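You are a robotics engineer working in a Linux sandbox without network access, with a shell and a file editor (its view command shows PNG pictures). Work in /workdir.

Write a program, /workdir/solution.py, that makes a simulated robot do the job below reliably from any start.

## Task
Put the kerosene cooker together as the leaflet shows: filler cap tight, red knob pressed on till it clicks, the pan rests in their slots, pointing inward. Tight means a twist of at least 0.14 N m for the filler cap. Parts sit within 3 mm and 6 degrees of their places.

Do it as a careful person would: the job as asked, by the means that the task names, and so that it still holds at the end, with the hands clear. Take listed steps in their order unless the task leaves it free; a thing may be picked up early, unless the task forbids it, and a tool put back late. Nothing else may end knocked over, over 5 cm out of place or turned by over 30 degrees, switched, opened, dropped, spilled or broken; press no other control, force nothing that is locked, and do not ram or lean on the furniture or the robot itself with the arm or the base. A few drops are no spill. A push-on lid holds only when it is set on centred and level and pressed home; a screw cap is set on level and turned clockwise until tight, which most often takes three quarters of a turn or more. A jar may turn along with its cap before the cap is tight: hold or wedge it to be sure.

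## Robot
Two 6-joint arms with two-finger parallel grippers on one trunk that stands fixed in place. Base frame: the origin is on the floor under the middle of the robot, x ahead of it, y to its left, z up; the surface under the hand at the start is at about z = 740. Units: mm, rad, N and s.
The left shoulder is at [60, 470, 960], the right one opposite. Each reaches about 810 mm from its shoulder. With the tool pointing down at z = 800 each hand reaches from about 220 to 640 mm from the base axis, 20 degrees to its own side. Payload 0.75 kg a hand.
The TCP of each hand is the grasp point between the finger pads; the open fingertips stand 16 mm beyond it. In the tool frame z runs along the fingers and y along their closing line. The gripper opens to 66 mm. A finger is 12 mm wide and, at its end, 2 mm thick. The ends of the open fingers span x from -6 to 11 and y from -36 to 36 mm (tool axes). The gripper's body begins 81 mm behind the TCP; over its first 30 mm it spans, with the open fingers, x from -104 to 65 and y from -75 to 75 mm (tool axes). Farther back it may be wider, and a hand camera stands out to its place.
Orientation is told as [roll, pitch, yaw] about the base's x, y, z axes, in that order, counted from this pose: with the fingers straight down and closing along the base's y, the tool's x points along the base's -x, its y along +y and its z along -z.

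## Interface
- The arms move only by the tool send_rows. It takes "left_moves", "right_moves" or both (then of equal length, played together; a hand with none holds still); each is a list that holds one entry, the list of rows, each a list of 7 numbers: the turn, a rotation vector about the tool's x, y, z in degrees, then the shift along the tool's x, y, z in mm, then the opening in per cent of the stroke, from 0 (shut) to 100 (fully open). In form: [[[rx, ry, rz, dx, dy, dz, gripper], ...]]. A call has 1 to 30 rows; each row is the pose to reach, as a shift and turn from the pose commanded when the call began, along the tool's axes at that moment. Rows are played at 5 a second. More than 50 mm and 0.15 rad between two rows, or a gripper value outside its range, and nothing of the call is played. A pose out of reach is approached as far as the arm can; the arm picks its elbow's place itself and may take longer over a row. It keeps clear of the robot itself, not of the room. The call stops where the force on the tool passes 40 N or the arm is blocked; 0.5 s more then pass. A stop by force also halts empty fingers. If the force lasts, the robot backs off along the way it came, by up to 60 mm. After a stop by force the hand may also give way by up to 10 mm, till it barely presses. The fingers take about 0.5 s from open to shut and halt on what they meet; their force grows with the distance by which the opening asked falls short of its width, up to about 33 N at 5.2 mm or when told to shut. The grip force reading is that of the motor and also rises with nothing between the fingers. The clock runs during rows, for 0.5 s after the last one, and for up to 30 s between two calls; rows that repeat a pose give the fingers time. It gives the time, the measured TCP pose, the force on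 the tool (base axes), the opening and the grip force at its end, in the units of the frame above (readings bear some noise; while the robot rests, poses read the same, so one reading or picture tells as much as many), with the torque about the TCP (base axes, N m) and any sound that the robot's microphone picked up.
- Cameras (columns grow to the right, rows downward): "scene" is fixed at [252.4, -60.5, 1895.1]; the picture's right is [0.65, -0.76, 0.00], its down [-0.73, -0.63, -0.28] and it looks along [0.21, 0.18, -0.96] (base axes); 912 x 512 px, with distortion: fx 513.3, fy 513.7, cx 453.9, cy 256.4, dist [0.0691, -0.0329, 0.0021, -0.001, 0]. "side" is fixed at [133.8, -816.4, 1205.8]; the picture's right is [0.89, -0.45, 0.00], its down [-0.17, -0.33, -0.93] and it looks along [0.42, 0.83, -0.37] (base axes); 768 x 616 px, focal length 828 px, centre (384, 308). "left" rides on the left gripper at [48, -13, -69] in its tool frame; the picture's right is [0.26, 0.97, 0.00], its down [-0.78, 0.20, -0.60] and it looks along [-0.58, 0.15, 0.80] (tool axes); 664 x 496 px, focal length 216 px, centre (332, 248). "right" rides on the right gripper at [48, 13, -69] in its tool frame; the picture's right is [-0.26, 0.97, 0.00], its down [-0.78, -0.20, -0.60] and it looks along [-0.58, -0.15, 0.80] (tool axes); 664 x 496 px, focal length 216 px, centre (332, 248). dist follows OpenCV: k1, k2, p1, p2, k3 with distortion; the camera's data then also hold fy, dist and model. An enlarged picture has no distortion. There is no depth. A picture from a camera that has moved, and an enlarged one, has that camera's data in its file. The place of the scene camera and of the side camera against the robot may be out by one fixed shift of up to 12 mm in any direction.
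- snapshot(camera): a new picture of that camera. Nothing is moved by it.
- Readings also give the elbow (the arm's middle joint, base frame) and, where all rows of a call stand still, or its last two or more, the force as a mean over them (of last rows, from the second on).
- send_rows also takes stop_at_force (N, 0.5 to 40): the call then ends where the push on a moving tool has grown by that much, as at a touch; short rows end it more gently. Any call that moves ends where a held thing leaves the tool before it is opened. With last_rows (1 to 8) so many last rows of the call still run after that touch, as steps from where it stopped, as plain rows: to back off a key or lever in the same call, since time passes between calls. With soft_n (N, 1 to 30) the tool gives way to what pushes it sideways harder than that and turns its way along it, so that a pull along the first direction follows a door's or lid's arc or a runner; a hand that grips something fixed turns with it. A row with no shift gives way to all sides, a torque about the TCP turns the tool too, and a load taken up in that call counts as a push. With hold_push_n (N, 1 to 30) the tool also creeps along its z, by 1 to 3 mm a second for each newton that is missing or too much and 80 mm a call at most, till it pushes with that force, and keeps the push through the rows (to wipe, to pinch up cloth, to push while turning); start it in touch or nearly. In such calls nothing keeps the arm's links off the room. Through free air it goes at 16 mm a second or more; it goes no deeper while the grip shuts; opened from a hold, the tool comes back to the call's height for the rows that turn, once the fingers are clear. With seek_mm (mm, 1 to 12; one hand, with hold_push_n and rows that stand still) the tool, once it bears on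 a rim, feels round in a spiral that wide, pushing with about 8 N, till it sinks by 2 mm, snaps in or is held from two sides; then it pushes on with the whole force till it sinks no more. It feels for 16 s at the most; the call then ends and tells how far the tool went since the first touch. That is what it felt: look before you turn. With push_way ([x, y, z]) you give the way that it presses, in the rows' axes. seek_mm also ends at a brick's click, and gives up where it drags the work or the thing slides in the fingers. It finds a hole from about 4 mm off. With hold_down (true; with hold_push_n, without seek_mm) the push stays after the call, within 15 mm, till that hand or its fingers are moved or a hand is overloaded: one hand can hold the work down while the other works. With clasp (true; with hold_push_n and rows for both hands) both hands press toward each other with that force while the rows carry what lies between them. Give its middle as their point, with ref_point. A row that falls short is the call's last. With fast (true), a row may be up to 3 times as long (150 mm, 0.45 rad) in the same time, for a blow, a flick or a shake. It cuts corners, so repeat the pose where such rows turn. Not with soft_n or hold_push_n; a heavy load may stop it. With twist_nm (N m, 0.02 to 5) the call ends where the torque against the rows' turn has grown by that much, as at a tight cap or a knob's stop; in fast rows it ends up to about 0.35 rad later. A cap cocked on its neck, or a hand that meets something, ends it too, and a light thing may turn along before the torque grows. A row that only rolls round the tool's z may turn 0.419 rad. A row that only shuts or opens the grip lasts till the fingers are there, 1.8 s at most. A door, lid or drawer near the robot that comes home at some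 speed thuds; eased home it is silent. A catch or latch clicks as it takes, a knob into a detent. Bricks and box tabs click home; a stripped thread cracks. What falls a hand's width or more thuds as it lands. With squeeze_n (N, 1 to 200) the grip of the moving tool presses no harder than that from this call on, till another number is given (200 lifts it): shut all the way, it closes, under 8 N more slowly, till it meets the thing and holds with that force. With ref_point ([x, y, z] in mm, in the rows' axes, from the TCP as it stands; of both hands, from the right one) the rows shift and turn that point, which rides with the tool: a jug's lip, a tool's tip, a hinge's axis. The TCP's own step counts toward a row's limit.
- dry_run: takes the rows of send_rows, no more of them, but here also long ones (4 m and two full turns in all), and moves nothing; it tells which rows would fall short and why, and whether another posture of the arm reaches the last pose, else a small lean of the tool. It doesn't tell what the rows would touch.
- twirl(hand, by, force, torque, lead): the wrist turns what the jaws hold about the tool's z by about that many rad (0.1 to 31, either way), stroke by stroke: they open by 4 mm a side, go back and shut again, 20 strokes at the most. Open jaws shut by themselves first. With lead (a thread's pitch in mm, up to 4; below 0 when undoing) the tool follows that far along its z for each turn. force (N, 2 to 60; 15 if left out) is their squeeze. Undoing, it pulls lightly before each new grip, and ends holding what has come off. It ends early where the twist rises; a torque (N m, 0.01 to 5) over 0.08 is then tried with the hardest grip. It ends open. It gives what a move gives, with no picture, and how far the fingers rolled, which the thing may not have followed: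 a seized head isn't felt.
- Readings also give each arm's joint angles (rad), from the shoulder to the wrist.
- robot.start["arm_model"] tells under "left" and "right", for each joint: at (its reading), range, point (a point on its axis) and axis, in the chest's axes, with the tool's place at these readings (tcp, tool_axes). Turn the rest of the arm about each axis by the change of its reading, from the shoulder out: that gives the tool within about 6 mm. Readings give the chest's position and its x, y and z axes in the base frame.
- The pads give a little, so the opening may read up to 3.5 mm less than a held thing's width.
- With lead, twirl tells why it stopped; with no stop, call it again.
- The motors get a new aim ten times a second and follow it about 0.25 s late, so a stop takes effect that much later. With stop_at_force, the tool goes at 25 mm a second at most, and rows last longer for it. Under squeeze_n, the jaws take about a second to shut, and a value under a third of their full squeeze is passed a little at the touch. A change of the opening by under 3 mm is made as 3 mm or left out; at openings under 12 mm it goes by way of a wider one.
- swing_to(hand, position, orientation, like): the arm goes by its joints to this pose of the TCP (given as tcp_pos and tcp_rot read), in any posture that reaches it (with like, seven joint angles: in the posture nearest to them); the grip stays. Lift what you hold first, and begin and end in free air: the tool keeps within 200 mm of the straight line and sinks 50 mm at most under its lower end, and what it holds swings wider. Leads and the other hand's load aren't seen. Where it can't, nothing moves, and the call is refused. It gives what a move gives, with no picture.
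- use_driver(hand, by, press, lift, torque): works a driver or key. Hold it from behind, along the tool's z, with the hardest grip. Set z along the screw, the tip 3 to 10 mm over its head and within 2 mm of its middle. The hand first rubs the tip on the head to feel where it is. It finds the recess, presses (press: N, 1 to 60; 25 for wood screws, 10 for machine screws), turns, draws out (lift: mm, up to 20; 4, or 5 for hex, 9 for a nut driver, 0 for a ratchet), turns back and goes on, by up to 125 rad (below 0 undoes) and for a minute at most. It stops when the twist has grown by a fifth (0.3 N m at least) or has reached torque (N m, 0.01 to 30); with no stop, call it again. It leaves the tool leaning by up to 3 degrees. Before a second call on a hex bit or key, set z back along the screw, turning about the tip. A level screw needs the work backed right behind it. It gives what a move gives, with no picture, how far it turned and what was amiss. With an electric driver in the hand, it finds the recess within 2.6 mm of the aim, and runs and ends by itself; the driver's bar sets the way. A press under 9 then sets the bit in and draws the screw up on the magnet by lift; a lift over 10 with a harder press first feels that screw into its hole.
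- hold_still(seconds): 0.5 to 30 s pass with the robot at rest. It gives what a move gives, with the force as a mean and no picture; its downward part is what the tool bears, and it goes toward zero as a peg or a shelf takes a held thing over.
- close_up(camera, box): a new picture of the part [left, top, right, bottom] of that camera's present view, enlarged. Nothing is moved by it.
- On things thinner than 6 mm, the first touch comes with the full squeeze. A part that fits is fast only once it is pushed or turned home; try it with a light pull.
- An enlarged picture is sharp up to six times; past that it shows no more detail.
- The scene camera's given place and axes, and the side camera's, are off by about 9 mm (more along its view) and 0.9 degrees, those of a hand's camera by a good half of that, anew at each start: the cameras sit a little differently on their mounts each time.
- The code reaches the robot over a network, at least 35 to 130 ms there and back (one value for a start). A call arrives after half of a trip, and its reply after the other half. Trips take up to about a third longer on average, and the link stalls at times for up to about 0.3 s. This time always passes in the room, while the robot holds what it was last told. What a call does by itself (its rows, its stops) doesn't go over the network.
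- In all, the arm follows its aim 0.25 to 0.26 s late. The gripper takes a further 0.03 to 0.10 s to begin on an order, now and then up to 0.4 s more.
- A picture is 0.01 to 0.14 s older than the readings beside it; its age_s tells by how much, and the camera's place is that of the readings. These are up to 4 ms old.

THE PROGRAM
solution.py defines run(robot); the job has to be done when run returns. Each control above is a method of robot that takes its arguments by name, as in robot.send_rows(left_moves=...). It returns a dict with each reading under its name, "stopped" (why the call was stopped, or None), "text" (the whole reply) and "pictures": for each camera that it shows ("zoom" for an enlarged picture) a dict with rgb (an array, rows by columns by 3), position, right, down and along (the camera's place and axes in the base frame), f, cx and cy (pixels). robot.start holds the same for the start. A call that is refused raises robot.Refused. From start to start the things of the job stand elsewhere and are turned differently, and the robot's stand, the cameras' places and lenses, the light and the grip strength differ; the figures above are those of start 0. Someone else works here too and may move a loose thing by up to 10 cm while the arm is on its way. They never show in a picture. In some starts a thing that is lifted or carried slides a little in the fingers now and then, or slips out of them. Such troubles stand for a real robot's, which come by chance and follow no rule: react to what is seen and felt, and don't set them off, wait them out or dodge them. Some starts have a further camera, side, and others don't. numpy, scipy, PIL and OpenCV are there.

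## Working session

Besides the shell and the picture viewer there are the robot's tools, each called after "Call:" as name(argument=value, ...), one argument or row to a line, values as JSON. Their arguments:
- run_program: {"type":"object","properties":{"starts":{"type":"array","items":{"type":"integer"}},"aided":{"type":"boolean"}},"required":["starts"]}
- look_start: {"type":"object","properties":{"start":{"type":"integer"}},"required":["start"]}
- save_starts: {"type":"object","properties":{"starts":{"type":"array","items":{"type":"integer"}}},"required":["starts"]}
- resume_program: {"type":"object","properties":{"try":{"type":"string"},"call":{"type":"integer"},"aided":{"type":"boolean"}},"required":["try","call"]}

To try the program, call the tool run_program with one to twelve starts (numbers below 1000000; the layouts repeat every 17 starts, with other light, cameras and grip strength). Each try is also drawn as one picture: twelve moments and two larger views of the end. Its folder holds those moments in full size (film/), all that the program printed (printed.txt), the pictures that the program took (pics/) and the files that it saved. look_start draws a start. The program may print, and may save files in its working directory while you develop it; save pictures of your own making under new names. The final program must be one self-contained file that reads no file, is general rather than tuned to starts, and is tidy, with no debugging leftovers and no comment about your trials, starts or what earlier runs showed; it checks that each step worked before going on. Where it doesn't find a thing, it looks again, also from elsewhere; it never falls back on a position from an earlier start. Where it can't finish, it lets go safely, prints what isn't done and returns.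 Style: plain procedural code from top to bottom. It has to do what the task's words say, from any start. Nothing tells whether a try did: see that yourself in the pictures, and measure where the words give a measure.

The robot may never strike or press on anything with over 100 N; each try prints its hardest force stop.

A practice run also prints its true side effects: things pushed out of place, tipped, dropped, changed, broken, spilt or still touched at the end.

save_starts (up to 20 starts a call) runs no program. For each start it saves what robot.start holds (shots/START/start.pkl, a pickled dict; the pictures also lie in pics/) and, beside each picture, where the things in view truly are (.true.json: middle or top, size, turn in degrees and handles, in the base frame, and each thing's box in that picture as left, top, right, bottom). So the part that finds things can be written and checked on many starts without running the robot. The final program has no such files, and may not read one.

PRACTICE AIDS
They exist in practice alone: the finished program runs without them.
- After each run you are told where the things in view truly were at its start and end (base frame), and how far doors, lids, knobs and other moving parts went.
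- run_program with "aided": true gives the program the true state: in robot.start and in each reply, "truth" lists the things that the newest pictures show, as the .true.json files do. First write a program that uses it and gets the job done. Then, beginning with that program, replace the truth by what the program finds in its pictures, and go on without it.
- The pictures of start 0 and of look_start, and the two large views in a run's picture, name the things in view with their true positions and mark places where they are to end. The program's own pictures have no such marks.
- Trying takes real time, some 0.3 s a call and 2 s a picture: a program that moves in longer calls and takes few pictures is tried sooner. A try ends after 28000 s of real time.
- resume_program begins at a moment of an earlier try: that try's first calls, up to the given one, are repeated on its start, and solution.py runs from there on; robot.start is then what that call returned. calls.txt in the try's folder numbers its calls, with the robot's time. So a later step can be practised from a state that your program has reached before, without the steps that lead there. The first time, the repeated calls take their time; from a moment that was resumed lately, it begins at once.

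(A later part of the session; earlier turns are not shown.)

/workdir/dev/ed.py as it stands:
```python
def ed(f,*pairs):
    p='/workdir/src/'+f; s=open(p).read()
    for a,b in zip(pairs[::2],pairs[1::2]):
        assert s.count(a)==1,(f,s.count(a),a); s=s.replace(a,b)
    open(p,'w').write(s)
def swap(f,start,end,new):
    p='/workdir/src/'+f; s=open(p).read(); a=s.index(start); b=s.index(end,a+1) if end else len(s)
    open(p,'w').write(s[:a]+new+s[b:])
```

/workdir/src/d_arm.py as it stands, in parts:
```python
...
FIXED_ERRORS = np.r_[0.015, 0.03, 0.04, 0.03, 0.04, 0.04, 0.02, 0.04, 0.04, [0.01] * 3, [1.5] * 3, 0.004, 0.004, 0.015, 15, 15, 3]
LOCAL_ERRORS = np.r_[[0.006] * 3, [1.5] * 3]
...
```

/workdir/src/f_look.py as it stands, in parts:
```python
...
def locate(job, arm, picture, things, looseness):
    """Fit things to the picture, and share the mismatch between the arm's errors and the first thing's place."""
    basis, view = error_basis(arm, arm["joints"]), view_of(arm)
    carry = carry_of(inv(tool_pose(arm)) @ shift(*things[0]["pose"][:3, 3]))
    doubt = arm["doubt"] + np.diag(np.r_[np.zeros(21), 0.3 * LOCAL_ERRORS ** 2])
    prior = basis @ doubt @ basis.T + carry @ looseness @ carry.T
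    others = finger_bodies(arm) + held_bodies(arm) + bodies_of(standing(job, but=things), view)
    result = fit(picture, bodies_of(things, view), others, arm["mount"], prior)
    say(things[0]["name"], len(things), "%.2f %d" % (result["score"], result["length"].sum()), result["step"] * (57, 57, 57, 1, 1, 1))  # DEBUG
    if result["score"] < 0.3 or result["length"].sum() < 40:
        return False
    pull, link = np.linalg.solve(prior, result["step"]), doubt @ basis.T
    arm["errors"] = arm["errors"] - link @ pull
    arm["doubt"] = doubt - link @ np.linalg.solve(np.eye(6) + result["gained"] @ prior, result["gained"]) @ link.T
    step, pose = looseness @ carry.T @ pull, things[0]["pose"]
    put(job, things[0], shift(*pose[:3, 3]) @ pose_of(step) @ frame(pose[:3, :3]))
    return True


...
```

Call:
run_program(
  starts=[1,2,3,4,5,6,7,8],
  aided=true,
)

```text
start 1: the program ran to its end; ended at 766 s after 698 calls; force stops 0; side effects: none; picture: runs/029_start1/film.png
truly, at the start (base frame, mm): kerosene cooker tank middle [419.0, -10.0, 829.0], turned 180.0 degrees; narrow flame sleeve middle [428.0, -298.0, 777.0], turned 51.0 degrees; flame spreader middle [534.0, -333.0, 752.0], turned -63.0 degrees; wide flame sleeve middle [645.0, -157.0, 775.0], turned 174.0 degrees; heat drum middle [689.0, -344.0, 780.0], turned 98.0 degrees; cooker top ring middle [537.0, 225.0, 749.0], turned -89.0 degrees; pan rest middle [349.0, 207.0, 757.0], turned -50.0 degrees; pan rest middle [433.0, 407.0, 757.0], turned -140.0 degrees; pan rest middle [399.0, 295.0, 757.0], turned 121.0 degrees; filler cap middle [489.0, -214.0, 749.0], turned 28.0 degrees; wick lever knob middle [350.0, -221.0, 751.0], turned -79.0 degrees
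truly, at the end (base frame, mm): kerosene cooker tank middle [377.0, 27.0, 828.0], turned -147.0 degrees; narrow flame sleeve middle [389.0, 35.0, 856.0], turned 69.0 degrees; flame spreader middle [389.0, 34.0, 899.0], turned -46.0 degrees; wide flame sleeve middle [389.0, 34.0, 854.0], turned 176.0 degrees; heat drum middle [389.0, 34.0, 859.0], turned 132.0 degrees; cooker top ring middle [390.0, 36.0, 914.0], turned -28.0 degrees; pan rest middle [362.0, -17.0, 926.0], turned -117.0 degrees; pan rest middle [448.0, 38.0, 926.0], turned 3.0 degrees; pan rest middle [358.0, 86.0, 926.0], turned 122.0 degrees; filler cap middle [342.0, 109.0, 821.0], turned 95.0 degrees; wick lever knob middle [275.0, -38.0, 813.0], turned -2.0 degrees
not done: []

start 2: the program ran to its end; ended at 642 s after 579 calls; force stops 0; side effects: none; picture: runs/029_start2/film.png
truly, at the start (base frame, mm): kerosene cooker tank middle [589.0, -80.0, 829.0], turned -99.0 degrees; narrow flame sleeve middle [358.0, -175.0, 777.0], turned -80.0 degrees; flame spreader middle [534.0, -314.0, 752.0], turned -152.0 degrees; wide flame sleeve middle [589.0, -397.0, 775.0], turned -160.0 degrees; heat drum middle [658.0, -515.0, 780.0], turned -156.0 degrees; cooker top ring middle [588.0, 298.0, 749.0], turned 88.0 degrees; pan rest middle [456.0, 108.0, 757.0], turned 138.0 degrees; pan rest middle [376.0, 206.0, 757.0], turned 101.0 degrees; pan rest middle [435.0, 282.0, 757.0], turned 99.0 degrees; filler cap middle [360.0, -277.0, 749.0], turned 148.0 degrees; wick lever knob middle [645.0, -298.0, 751.0], turned 44.0 degrees
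truly, at the end (base frame, mm): kerosene cooker tank middle [444.0, -174.0, 829.0], turned -113.0 degrees; narrow flame sleeve middle [449.0, -160.0, 857.0], turned -86.0 degrees; flame spreader middle [449.0, -159.0, 899.0], turned -174.0 degrees; wide flame sleeve middle [449.0, -160.0, 854.0], turned -90.0 degrees; heat drum middle [449.0, -161.0, 859.0], turned -88.0 degrees; cooker top ring middle [588.0, 298.0, 749.0], turned 88.0 degrees; pan rest middle [456.0, 108.0, 757.0], turned 138.0 degrees; pan rest middle [376.0, 206.0, 757.0], turned 101.0 degrees; pan rest middle [435.0, 282.0, 757.0], turned 99.0 degrees; filler cap middle [368.0, -126.0, 821.0], turned 125.0 degrees; wick lever knob middle [396.0, -285.0, 813.0], turned 65.0 degrees
narrow sleeve: the narrow sleeve slides in the fingers
solution.py:395: RuntimeWarning: covariance is not symmetric positive-semidefinite.
  swarm = RANDOM.multivariate_normal(np.zeros(6), 1.5 * prior, int(np.clip(120 * doubt, 200, 4000)), method="eigh")
solution.py:402: RuntimeWarning: covariance is not symmetric positive-semidefinite.
  swarm = np.vstack([best, np.repeat(best, 10, 0) + RANDOM.multivariate_normal(np.zeros(6), jitter, 400, method="eigh")])
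ring: the tank is not where it was
solution.py:394: RuntimeWarning: invalid value encountered in sqrt
  doubt = np.sqrt(np.trace(metric @ prior))
Traceback (most recent call last):
  File "solution.py", line 1632, in run
    try: _run(robot)
         ~~~~^^^^^^^
  File "solution.py", line 1583, in run
    advance(job, thing)
    ~~~~~~~^^^^^^^^^^^^
  File "solution.py", line 1533, in advance
    return drag_tank(job, drag)
  File "solution.py", line 1414, in drag_tank
    take(job, arm, tank, grip)
    ~~~~^^^^^^^^^^^^^^^^^^^^^^
  File "solution.py", line 1346, in take
    align(job, arm, thing, grip, rise + 10, min((opening - width) / 4, 3))
    ~~~~~^^^^^^^^^^^^^^^^^^^^^^^^^^^^^^^^^^^^^^^^^^^^^^^^^^^^^^^^^^^^^^^^^
  File "solution.py", line 1326, in align
    look(job, arm, target)
    ~~~~^^^^^^^^^^^^^^^^^^
  File "solution.py", line 941, in look
    locate(job, arm, picture, landmarks, spread(0, 0))
    ~~~~~~^^^^^^^^^^^^^^^^^^^^^^^^^^^^^^^^^^^^^^^^^^^^
  File "solution.py", line 915, in locate
    result = fit(picture, bodies_of(things, view), others, arm["mount"], prior)
  File "solution.py", line 412, in fit
    step = search(picture, bodies, others, pivot, prior) if step is None else step
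           ~~~~~~^^^^^^^^^^^^^^^^^^^^^^^^^^^^^^^^^^^^^^^
  File "solution.py", line 395, in search
    swarm = RANDOM.multivariate_normal(np.zeros(6), 1.5 * prior, int(np.clip(120 * doubt, 200, 4000)), method="eigh")
                                                                 ~~~^^^^^^^^^^^^^^^^^^^^^^^^^^^^^^^^^
ValueError: cannot convert float NaN to integer

start 3: the program ran to its end; ended at 600 s after 482 calls; force stops 0; side effects: stove drum is still touched; stove drum does not stay where it was left; picture: runs/029_start3/film.png
truly, at the start (base frame, mm): kerosene cooker tank middle [485.0, -58.0, 829.0], turned -79.0 degrees; narrow flame sleeve middle [354.0, -252.0, 777.0], turned -172.0 degrees; flame spreader middle [371.0, -374.0, 752.0], turned 170.0 degrees; wide flame sleeve middle [475.0, -436.0, 775.0], turned 162.0 degrees; heat drum middle [495.0, -310.0, 780.0], turned 77.0 degrees; cooker top ring middle [595.0, 270.0, 749.0], turned -91.0 degrees; pan rest middle [298.0, 170.0, 757.0], turned -120.0 degrees; pan rest middle [397.0, 246.0, 757.0], turned -91.0 degrees; pan rest middle [469.0, 213.0, 757.0], turned -91.0 degrees; filler cap middle [666.0, -364.0, 749.0], turned -85.0 degrees; wick lever knob middle [657.0, -172.0, 751.0], turned 86.0 degrees
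truly, at the end (base frame, mm): kerosene cooker tank middle [445.0, -111.0, 829.0], turned -83.0 degrees; narrow flame sleeve middle [443.0, -97.0, 857.0], turned -134.0 degrees; flame spreader middle [443.0, -97.0, 899.0], turned -152.0 degrees; wide flame sleeve middle [443.0, -96.0, 854.0], turned 139.0 degrees; heat drum middle [564.0, -248.0, 825.0], turned 91.0 degrees; cooker top ring middle [595.0, 270.0, 749.0], turned -91.0 degrees; pan rest middle [298.0, 170.0, 757.0], turned -120.0 degrees; pan rest middle [397.0, 246.0, 757.0], turned -91.0 degrees; pan rest middle [469.0, 213.0, 757.0], turned -91.0 degrees; filler cap middle [356.0, -108.0, 821.0], turned -3.0 degrees; wick lever knob middle [460.0, -230.0, 813.0], turned 110.0 degrees
drum: the drum is not seen in the fingers
drum: the drum is not seen in the fingers
drum: the drum is not seen in the fingers
drum: the drum is not seen in the fingers

start 4: the program ran to its end; ended at 761 s after 671 calls; force stops 0; side effects: none; picture: runs/029_start4/film.png
truly, at the start (base frame, mm): kerosene cooker tank middle [472.0, 67.0, 829.0], turned -90.0 degrees; narrow flame sleeve middle [349.0, -278.0, 777.0], turned -19.0 degrees; flame spreader middle [454.0, -404.0, 752.0], turned 65.0 degrees; wide flame sleeve middle [391.0, -152.0, 775.0], turned 63.0 degrees; heat drum middle [591.0, -249.0, 780.0], turned -157.0 degrees; cooker top ring middle [557.0, 395.0, 749.0], turned 32.0 degrees; pan rest middle [381.0, 247.0, 757.0], turned 56.0 degrees; pan rest middle [301.0, 215.0, 757.0], turned -117.0 degrees; pan rest middle [376.0, 443.0, 757.0], turned 61.0 degrees; filler cap middle [627.0, -384.0, 749.0], turned 103.0 degrees; wick lever knob middle [295.0,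 -126.0, 751.0], turned 177.0 degrees
truly, at the end (base frame, mm): kerosene cooker tank middle [363.0, 20.0, 828.0], turned -106.0 degrees; narrow flame sleeve middle [366.0, 34.0, 856.0], turned -19.0 degrees; flame spreader middle [366.0, 35.0, 899.0], turned 5.0 degrees; wide flame sleeve middle [366.0, 34.0, 854.0], turned 18.0 degrees; heat drum middle [366.0, 34.0, 859.0], turned 170.0 degrees; cooker top ring middle [367.0, 33.0, 914.0], turned 14.0 degrees; pan rest middle [381.0, -24.0, 926.0], turned -74.0 degrees; pan rest middle [310.0, 49.0, 926.0], turned 164.0 degrees; pan rest middle [409.0, 74.0, 926.0], turned 44.0 degrees; filler cap middle [282.0, 58.0, 821.0], turned 102.0 degrees; wick lever knob middle [330.0, -96.0, 813.0], turned -153.0 degrees
not done: []

start 5: the program ran to its end; ended at 452 s after 360 calls; force stops 0; side effects: none; picture: runs/029_start5/film.png
truly, at the start (base frame, mm): kerosene cooker tank middle [546.0, 23.0, 829.0], turned -85.0 degrees; narrow flame sleeve middle [389.0, -278.0, 777.0], turned -77.0 degrees; flame spreader middle [581.0, -359.0, 752.0], turned -12.0 degrees; wide flame sleeve middle [326.0, 4.0, 775.0], turned 166.0 degrees; heat drum middle [628.0, -191.0, 780.0], turned 3.0 degrees; cooker top ring middle [508.0, 410.0, 749.0], turned -113.0 degrees; pan rest middle [588.0, 229.0, 757.0], turned 153.0 degrees; pan rest middle [318.0, 175.0, 757.0], turned 118.0 degrees; pan rest middle [344.0, 380.0, 757.0], turned -52.0 degrees; filler cap middle [370.0, -195.0, 749.0], turned -148.0 degrees; wick lever knob middle [564.0, -298.0, 751.0], turned 23.0 degrees
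truly, at the end (base frame, mm): kerosene cooker tank middle [494.0, -62.0, 829.0], turned -80.0 degrees; narrow flame sleeve middle [377.0, -168.0, 777.0], turned 161.0 degrees; flame spreader middle [581.0, -359.0, 752.0], turned -12.0 degrees; wide flame sleeve middle [326.0, 4.0, 775.0], turned 166.0 degrees; heat drum middle [628.0, -191.0, 780.0], turned 3.0 degrees; cooker top ring middle [508.0, 410.0, 749.0], turned -113.0 degrees; pan rest middle [588.0, 229.0, 757.0], turned 153.0 degrees; pan rest middle [318.0, 175.0, 757.0], turned 118.0 degrees; pan rest middle [344.0, 380.0, 757.0], turned -52.0 degrees; filler cap middle [405.0, -63.0, 821.0], turned -123.0 degrees; wick lever knob middle [516.0, -180.0, 813.0], turned 94.0 degrees
solution.py:395: RuntimeWarning: covariance is not symmetric positive-semidefinite.
  swarm = RANDOM.multivariate_normal(np.zeros(6), 1.5 * prior, int(np.clip(120 * doubt, 200, 4000)), method="eigh")
solution.py:402: RuntimeWarning: covariance is not symmetric positive-semidefinite.
  swarm = np.vstack([best, np.repeat(best, 10, 0) + RANDOM.multivariate_normal(np.zeros(6), jitter, 400, method="eigh")])
narrow sleeve: the right hand does not come to its place
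solution.py:394: RuntimeWarning: invalid value encountered in sqrt
  doubt = np.sqrt(np.trace(metric @ prior))
Traceback (most recent call last):
  File "solution.py", line 1632, in run
    try: _run(robot)
         ~~~~^^^^^^^
  File "solution.py", line 1583, in run
    advance(job, thing)
    ~~~~~~~^^^^^^^^^^^^
  File "solution.py", line 1538, in advance
    return mount(job, thing, plan)
  File "solution.py", line 1509, in mount
    pick_up(job, thing, plan)
    ~~~~~~~^^^^^^^^^^^^^^^^^^
  File "solution.py", line 1361, in pick_up
    take(job, arm, thing, turn @ plan["grip"])
    ~~~~^^^^^^^^^^^^^^^^^^^^^^^^^^^^^^^^^^^^^^
  File "solution.py", line 1347, in take
    align(job, arm, thing, grip, 0, 1.6)
    ~~~~~^^^^^^^^^^^^^^^^^^^^^^^^^^^^^^^
  File "solution.py", line 1326, in align
    look(job, arm, target)
    ~~~~^^^^^^^^^^^^^^^^^^
  File "solution.py", line 941, in look
    locate(job, arm, picture, landmarks, spread(0, 0))
    ~~~~~~^^^^^^^^^^^^^^^^^^^^^^^^^^^^^^^^^^^^^^^^^^^^
  File "solution.py", line 915, in locate
    result = fit(picture, bodies_of(things, view), others, arm["mount"], prior)
  File "solution.py", line 412, in fit
    step = search(picture, bodies, others, pivot, prior) if step is None else step
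           ~~~~~~^^^^^^^^^^^^^^^^^^^^^^^^^^^^^^^^^^^^^^^
  File "solution.py", line 395, in search
    swarm = RANDOM.multivariate_normal(np.zeros(6), 1.5 * prior, int(np.clip(120 * doubt, 200, 4000)), method="eigh")
                                                                 ~~~^^^^^^^^^^^^^^^^^^^^^^^^^^^^^^^^^
ValueError: cannot convert float NaN to integer

start 6: the program ran to its end; ended at 454 s after 370 calls; force stops 0; side effects: none; picture: runs/029_start6/film.png
truly, at the start (base frame, mm): kerosene cooker tank middle [421.0, -82.0, 829.0], turned 88.0 degrees; narrow flame sleeve middle [709.0, -133.0, 777.0], turned 76.0 degrees; flame spreader middle [624.0, -251.0, 752.0], turned 89.0 degrees; wide flame sleeve middle [566.0, -498.0, 775.0], turned 82.0 degrees; heat drum middle [505.0, -327.0, 780.0], turned 5.0 degrees; cooker top ring middle [534.0, 265.0, 749.0], turned -39.0 degrees; pan rest middle [315.0, 196.0, 757.0], turned 71.0 degrees; pan rest middle [382.0, 93.0, 757.0], turned 147.0 degrees; pan rest middle [354.0, 416.0, 757.0], turned 13.0 degrees; filler cap middle [339.0, -321.0, 749.0], turned -173.0 degrees; wick lever knob middle [613.0, -330.0, 751.0], turned 39.0 degrees
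truly, at the end (base frame, mm): kerosene cooker tank middle [388.0, -117.0, 829.0], turned 84.0 degrees; narrow flame sleeve middle [709.0, -133.0, 777.0], turned 76.0 degrees; flame spreader middle [624.0, -251.0, 752.0], turned 89.0 degrees; wide flame sleeve middle [566.0, -498.0, 775.0], turned 82.0 degrees; heat drum middle [505.0, -327.0, 780.0], turned 5.0 degrees; cooker top ring middle [534.0, 265.0, 749.0], turned -39.0 degrees; pan rest middle [315.0, 196.0, 757.0], turned 71.0 degrees; pan rest middle [382.0, 93.0, 757.0], turned 147.0 degrees; pan rest middle [354.0, 416.0, 757.0], turned 13.0 degrees; filler cap middle [474.0, -141.0, 822.0], turned -50.0 degrees; wick lever knob middle [613.0, -330.0, 751.0], turned 39.0 degrees
cap: the tank is not where it was
cap: the right arm stopped: stopped in row 5 (right hand): the held thing left the tool; the commanded pose is now the measured one
cap: the cap is not to be found
cap: the cap is not to be found

start 7: the program ran to its end; ended at 864 s after 734 calls; force stops 0; side effects: none; picture: runs/029_start7/film.png
truly, at the start (base frame, mm): kerosene cooker tank middle [486.0, -67.0, 829.0], turned -89.0 degrees; narrow flame sleeve middle [759.0, -264.0, 777.0], turned -142.0 degrees; flame spreader middle [648.0, -388.0, 752.0], turned 80.0 degrees; wide flame sleeve middle [420.0, -257.0, 775.0], turned -107.0 degrees; heat drum middle [497.0, -454.0, 780.0], turned -26.0 degrees; cooker top ring middle [569.0, 235.0, 749.0], turned -22.0 degrees; pan rest middle [419.0, 157.0, 757.0], turned -94.0 degrees; pan rest middle [339.0, 132.0, 757.0], turned -46.0 degrees; pan rest middle [362.0, 371.0, 757.0], turned 140.0 degrees; filler cap middle [515.0, -241.0, 749.0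], turned -10.0 degrees; wick lever knob middle [295.0, -202.0, 751.0], turned -179.0 degrees
truly, at the end (base frame, mm): kerosene cooker tank middle [366.0, 74.0, 828.0], turned -106.0 degrees; narrow flame sleeve middle [370.0, 88.0, 856.0], turned -173.0 degrees; flame spreader middle [370.0, 87.0, 899.0], turned 109.0 degrees; wide flame sleeve middle [370.0, 88.0, 854.0], turned -113.0 degrees; heat drum middle [370.0, 88.0, 859.0], turned -117.0 degrees; cooker top ring middle [371.0, 88.0, 914.0], turned 15.0 degrees; pan rest middle [387.0, 30.0, 926.0], turned -74.0 degrees; pan rest middle [413.0, 129.0, 926.0], turned 45.0 degrees; pan rest middle [314.0, 103.0, 926.0], turned 165.0 degrees; filler cap middle [285.0, 112.0, 821.0], turned 92.0 degrees; wick lever knob middle [334.0, -42.0, 813.0], turned -165.0 degrees
spreader: the spreader is not where it was
ring: the left arm stopped: stopped in row 24 (left hand): the held thing left the tool; the commanded pose is now the measured one
not done: []

start 8: the program ran to its end; ended at 1147 s after 1067 calls; force stops 0; side effects: none; picture: runs/029_start8/film.png
truly, at the start (base frame, mm): kerosene cooker tank middle [465.0, -121.0, 829.0], turned -179.0 degrees; narrow flame sleeve middle [431.0, -350.0, 777.0], turned 142.0 degrees; flame spreader middle [562.0, -330.0, 752.0], turned 164.0 degrees; wide flame sleeve middle [681.0, -224.0, 775.0], turned 161.0 degrees; heat drum middle [557.0, -511.0, 780.0], turned -104.0 degrees; cooker top ring middle [577.0, 213.0, 749.0], turned 125.0 degrees; pan rest middle [349.0, 72.0, 757.0], turned 116.0 degrees; pan rest middle [335.0, 214.0, 757.0], turned 127.0 degrees; pan rest middle [318.0, 325.0, 757.0], turned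 -18.0 degrees; filler cap middle [413.0, -490.0, 749.0], turned -109.0 degrees; wick lever knob middle [363.0, -431.0, 751.0], turned 69.0 degrees
truly, at the end (base frame, mm): kerosene cooker tank middle [357.0, 54.0, 828.0], turned 114.0 degrees; narrow flame sleeve middle [363.0, 41.0, 856.0], turned 46.0 degrees; flame spreader middle [363.0, 41.0, 899.0], turned 97.0 degrees; wide flame sleeve middle [362.0, 41.0, 854.0], turned 63.0 degrees; heat drum middle [361.0, 41.0, 859.0], turned -139.0 degrees; cooker top ring middle [361.0, 42.0, 914.0], turned 115.0 degrees; pan rest middle [373.0, -15.0, 926.0], turned -79.0 degrees; pan rest middle [405.0, 82.0, 926.0], turned 42.0 degrees; pan rest middle [305.0, 62.0, 926.0], turned 160.0 degrees; filler cap middle [444.0, 76.0, 821.0], turned -160.0 degrees; wick lever knob middle [309.0, 165.0, 813.0], turned -13.0 degrees
ring: the left arm stopped: stopped in row 4 (left hand): the held thing left the tool; the commanded pose is now the measured one
rest 1: the rest 1 does not go down
solution.py:395: RuntimeWarning: covariance is not symmetric positive-semidefinite.
  swarm = RANDOM.multivariate_normal(np.zeros(6), 1.5 * prior, int(np.clip(120 * doubt, 200, 4000)), method="eigh")
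solution.py:402: RuntimeWarning: covariance is not symmetric positive-semidefinite.
  swarm = np.vstack([best, np.repeat(best, 10, 0) + RANDOM.multivariate_normal(np.zeros(6), jitter, 400, method="eigh")])
not done: []
```

```bash
cd /workdir; cat > dev/t.py <<'E'
# t.py RUN : one compact line per start
import sys,glob,re
for d in sorted(glob.glob('/workdir/runs/'+sys.argv[1]+'*'),key=lambda d:int(d.split('start')[1])):
    out=''
    try: text=open(d+'/said.txt',errors='ignore').read()
    except OSError: continue
    for l in text.split('\n'):
        w=l.split(' | ')[0].split()
        if l.startswith('CHECKPOINT'): out+=' @'+w[1]
        elif l.startswith('==== mount'): out+=' '+w[2][:4]+w[-4][0].upper()+(w[-1] if w[-1]!='0' else '')
        elif l.startswith('==== move'): out+=' mv-'+w[2][:4]
        elif l.startswith('==== drag'): out+=' drag'
        elif l.startswith('===='): out+=' '+'-'.join(w[1:3])
        elif l.startswith('above') and float(w[1])>3.6: out+='^'+w[1]
        elif l.startswith('TROUBLE'): out+=' [!'+' '.join(w[1:])[:330 if 'CRASH' in l else 75]+']'
    print(d[14:],out)
    sl=[float(x) for x in re.findall(r'slid (-?[\d.]+)',text)]; print('    slid>3:',[x for x in sl if x>3],open(d+'/printed.txt').read().strip().split('\n')[-1][:100])
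E
python3 dev/t.py 029
```

```text
029_start1  @11 drag @36 mv-knob drag @90 capR @206 knobR @267 narrR @311 spreR @347 wideR32 @397 drumR24 @447 drag @482 drag @514 ringL @565 restL @612 restL32 @651 restL24
    slid>3: [] not done: []
029_start2  @13 drag @40 capR @141 knobR16 @204 knobR @255 narrR16 [!266 the narrow sleeve slides in the fingers] mv-narr @298 narrR16 @338 spreR16 @370 wideR16 @416 drumR16 @465 drag @488 drag @516 drag @538 drag [!561 the tank is not where it was] @573 drag [!CRASH lution.py", line 395, in search swarm = RANDOM.multivariate_normal(np.zeros(6), 1.5 * prior, int(np.clip(120 * doubt, 200, 4000)), method="eigh") ~~~^^^^^^^^^^^^^^^^^^^^^^^^^^^^^^^^^ ValueError: cannot convert float NaN to integer]
    slid>3: [14.1, 3.5] ValueError: cannot convert float NaN to integer
029_start3  @9 drag @30 mv-cap @67 capR @173 knobR32 @232 narrR8 @270 spreR8 @303 wideR16 @356 drumR [!378 the drum is not seen in the fingers] mv-drum @416 drumR [!435 the drum is not seen in the fingers] mv-drum @464 drumR [!480 the drum is not seen in the fingers] mv-drum [!482 the drum is not seen in the fingers]
    slid>3: [] drum: the drum is not seen in the fingers
029_start4  @13 mv-wide drag @83 capR @187 knobR @236 narrR8 @282 spreR8 @328 wideR16 @373 drumR^6.7 @450 drag @484 ringL @528 restL @569 restL @618 restL24
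    slid>3: [] not done: []
029_start5  @11 drag @43 capR @142 knobR @202 narrR24^14.1^8.0^9.6 [!319 the right hand does not come to its place] mv-narr @351 narrR24 [!CRASH lution.py", line 395, in search swarm = RANDOM.multivariate_normal(np.zeros(6), 1.5 * prior, int(np.clip(120 * doubt, 200, 4000)), method="eigh") ~~~^^^^^^^^^^^^^^^^^^^^^^^^^^^^^^^^^ ValueError: cannot convert float NaN to integer]
    slid>3: [] ValueError: cannot convert float NaN to integer
029_start6  @12 drag @30 capR @156 capR [!172 the tank is not where it was] mv-cap [!173 the right arm stopped: stopped in row 5 (right hand): the held thing le] [!272 the cap is not to be found] [!370 the cap is not to be found]
    slid>3: [] cap: the cap is not to be found
029_start7  @11 drag @32 capR @140 knobR @195 narrR48 @243 spreR16 [!245 the spreader is not where it was] @254 spreR32 @300 wideR16 @345 drumR^8.4^9.2 @446 drag @476 mv-rest mv-rest [!517 the left arm stopped: stopped in row 24 (left hand): the held thing lef] @527 drag @559 ringL @606 restL @643 restL @687 restL16
    slid>3: [] not done: []
029_start8  @12 drag @47 capR @154 knobR @211 narrR @249 spreR @292 wideR32 @342 drumR @409 mv-rest drag @474 drag @513 ringL [!531 the left arm stopped: stopped in row 4 (left hand): the held thing left] @542 ringL @593 restL8^9.4^10.1^23.4^9.8^21.0 [!718 the rest 1 does not go down] mv-rest @748 restL^10.5^10.8^11.4^21.0 @894 restL @940 restL24^8.5^21.7^8.4
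    slid>3: [] not done: []
```

```bash
cd /workdir
python3 - <<'E'
exec(open('/workdir/dev/ed.py').read())
ed('f_look.py','''    arm["doubt"] = doubt - link @ np.linalg.solve(np.eye(6) + result["gained"] @ prior, result["gained"]) @ link.T
''','''    doubt = doubt - link @ np.linalg.solve(np.eye(6) + result["gained"] @ prior, result["gained"]) @ link.T
    arm["doubt"] = (doubt + doubt.T) / 2
''','''arm["doubt"] + np.diag(np.r_[np.zeros(21), 0.3 * LOCAL_ERRORS ** 2])''','''arm["doubt"] + np.diag(np.r_[0.0003 * FIXED_ERRORS ** 2, 0.3 * LOCAL_ERRORS ** 2])''')
E
cat > dev/v.sh <<'E'
#!/bin/bash
# v.sh RUNDIR FROM_LOOK TO_LOOK [width]: said.txt lines between these call numbers, without creep steps
awk -v a=$2 -v b=$3 '/^look /{n=$2+0} n>=a&&n<=b' /workdir/runs/$1/said.txt | sed -E -e 's/fingers \[[^|]*\| //; s/(c \[[^]]*\] [-0-9.]* \| )+(c \[[^]]*\] [-0-9.]* \| )/..\2/g; s/ +/ /g; s/\[ /[/g; s/-?0\. /0 /g;s/-?0\.\]/0]/g' | cut -c1-${4:-300}
E
chmod +x dev/v.sh; dev/v.sh 029_start6 45 175 900; grep -a "SEATED" runs/029_start*/said.txt | grep -aE "cap|knob" | cut -c9-90
```

```text
look 45 | grip 0.63 [-0.5 0.2 0 0.4 -0.3 -0.4] | knob 9 0.60 1371 [0.2 0.9 -0.1 2.2 -3.4 0.3] | tank 1 0.57 3157 [-0.3 0 0.3 1.7 1.7 -0.5] | 
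look 47 | grip 0.59 [-0.2 0 0 0 0 0 ] | knob 9 0.56 1274 [-0.1 -0.2 0.1 0.2 0.2 0.4] | tank 1 0.63 2144 [0 0 -0.8 -1.2 -0.1 -0.4] | miss [-0.7 1. -1.2] 0.7 | ..c [-0.7 0.8 -0.6] 1.1 | 
look 56 | grip 0.60 [-0.3 0.6 0 0.2 0 0.1] | knob 9 0.55 1261 [0 0.1 -0.1 0.2 0.2 0.5] | tank 1 0.67 2003 [0 -0.1 0 0.2 -0.2 -0.3] | 
above 0.6 [] | stroke 0 0 32.9 0.06 | stroke 1 0 33.0 0.11 | stroke 2 0 32.9 0.08 | stroke 3 0 32.5 0.11 | stroke 4 0 32.5 0.09 | stroke 5 0 32.9 0.1 | stroke 6 0 32.2 0.15 | stroke 7 0 32.2 0.11 | stroke 8 0 32.9 0.08 | stroke 9 0 32.7 0.11 | stroke 10 0 31.9 0.1 | stroke 11 0 32.2 0.18 | stroke 12 0 32.9 0.12 | stroke 13 0 32.5 0.12 | stroke 14 0 31.9 0.13 | stroke 15 0 31.9 0.14 | STOP 121 stopped in row 8 (right hand): the held thing left the tool; the commanded pose is now the measured one | stroke 16 1 0.0 -0.09 | stroke 17 0 0.0 0.07 | stroke 18 0 0.0 0.05 | stroke 19 0 0.0 0.08 | stroke 20 0 0.0 0.06 | stroke 21 0 0.0 0.04 | stroke 22 0 0.0 0.14 | stroke 23 0 0.0 0.09 | 
look 156 | knob 9 0.46 210 [0.1 0 0 -0.1 -0.3 -0.3] | tank 1 0.13 2560 [0.1 0 0 3. 3.6 0.3] | tank 1 0.46 2973 [0.2 0.2 5. 21.7 16.9 -0.3] | measure 0.59 [-0.2 0.1 0 -1.9 -1. 0.9] | 
SEATED cap [-0.2 0.1 0 -1.9 -1. 0.9] | 
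CHECKPOINT 156 | 
drag total 1.9 16 | 
==== mount cap right 2.7 tilt 0 | 
look 158 | tank 10 0.58 3770 [-0.2 0.5 0.9 -3.9 -2.1 -0.4] | cap 1 0.60 282 [0 0 0 1. 1.3 0.1] | 
look 160 | tank 10 0.55 3520 [0 0.1 0.1 0 -0.6 -0.5] | cap 1 0.63 346 [0 0 0 0.3 0.6 -0.1] | miss [-0.5 1.2 0.2] 0.4 | 
look 163 | tank 10 0.50 3437 [-0.1 0.1 0 -0.1 -0.5 0.3] | cap 1 0.64 386 [0 0 0 -0.4 0.1 0.8] | miss [1.5 -0.2 0.5] 0.3 | width 32.9 | 
look 166 | grip 0.63 [-0.3 -0.1 0 0.1 -0.1 0.2] | tank 10 0.26 3578 [0.1 0 -0.5 -0.7 -0.1 -0.7] | 
look 168 | grip 0.67 [-0.4 -1.5 0 0.2 0 0 ] | tank 10 0.16 3690 [0 0.1 -0.3 1.1 -1. -0.8] | slid -0.4 | 
look 170 | grip 0.60 [-0.1 -2.5 0 0.6 0 0 ] | tank 10 0.11 3903 [0 0 -0.3 2.6 -0.7 -0.7] | slid -0.5 | 
look 172 | grip 0.43 [-0.1 2.2 -0.1 3.6 0.4 3.7] | knob 9 0.57 1727 [0.2 0.6 -0.3 -0.3 1.5 -0.8] | tank 1 0.17 2902 [-0.2 0.1 -0.1 2. 5.3 -0.7] | tank 1 0.17 2848 [0 -0.1 2.7 3.6 10.3 0.8] | 
TROUBLE 172 the tank is not where it was | 
==== move cap right [560 -234.] | STOP 173 stopped in row 5 (right hand): the held thing left the tool; the commanded pose is now the measured one | 
TROUBLE 173 the right arm stopped: stopped in row 5 (right hand): the held thing left the tool; the commanded pose is now the measured one | 
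tank 0.59 | 
_start1/said.txt:SEATED cap [-0.2  0.7 -0.  -0.7  0.4 -1.1] | 
_start1/said.txt:SEATED knob [ 0.3 -0.   0.   0.3 -0.4 -1.9] | 
_start2/said.txt:SEATED cap [ 0.7 -0.5 -0.  -0.   0.6 -0.8] | 
_start2/said.txt:SEATED knob [ 0.8 -0.1  0.   0.5  0.5 -0.4] | 
_start2/said.txt:SEATED knob [ 0.3 -0.1  0.   0.4  0.  -0.9] | 
_start3/said.txt:SEATED cap [ 0.4  0.4  0.   0.6  0.6 -0.1] | 
_start3/said.txt:SEATED knob [ 0.5  0.1 -0.   0.2 -0.   0.4] | 
_start4/said.txt:SEATED cap [-0.8  0.4 -0.   0.6  1.  -1.2] | 
_start4/said.txt:SEATED knob [ 0.3 -0.3 -0.   0.3  0.1 -0.3] | 
_start5/said.txt:SEATED cap [-1.   1.   0.   0.3  0.7 -0.7] | 
_start5/said.txt:SEATED knob [ 0.   0.1  0.   0.2 -0.2 -1.4] | 
_start6/said.txt:SEATED cap [-0.2  0.1 -0.  -1.9 -1.   0.9] | 
_start7/said.txt:SEATED cap [-0.8  0.5 -0.   0.3  0.9 -1.9] | 
_start7/said.txt:SEATED knob [ 0.1 -0.3 -0.   0.2  0.2 -0.7] | 
_start8/said.txt:SEATED cap [ 0.2  1.4  0.   1.5  0.3 -0.9] | 
_start8/said.txt:SEATED knob [ 0.1  0.1  0.   0.2 -0.2 -1.9] | 
```

```bash
cd /workdir && wc -l src/*.py && cat dev/b.sh
```

```text
   89 src/a_head.py
  112 src/b_shapes.py
  259 src/c_vision.py
  196 src/d_arm.py
  212 src/e_map.py
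  104 src/f_look.py
  338 src/g_plan.py
  120 src/h_work.py
  163 src/i_mount.py
 1593 total
#!/bin/bash
# b.sh MAXTROUBLES [run call] : debug build of the whole program
cd /workdir; R=None; [ -n "$2" ] && R="('$2',$3)"
(cat src/[a-y]_*.py; echo; cat dev/logger.py; echo "MAXTROUBLES=$1; RESUME=$R") > solution.py; python3 -m py_compile solution.py
```

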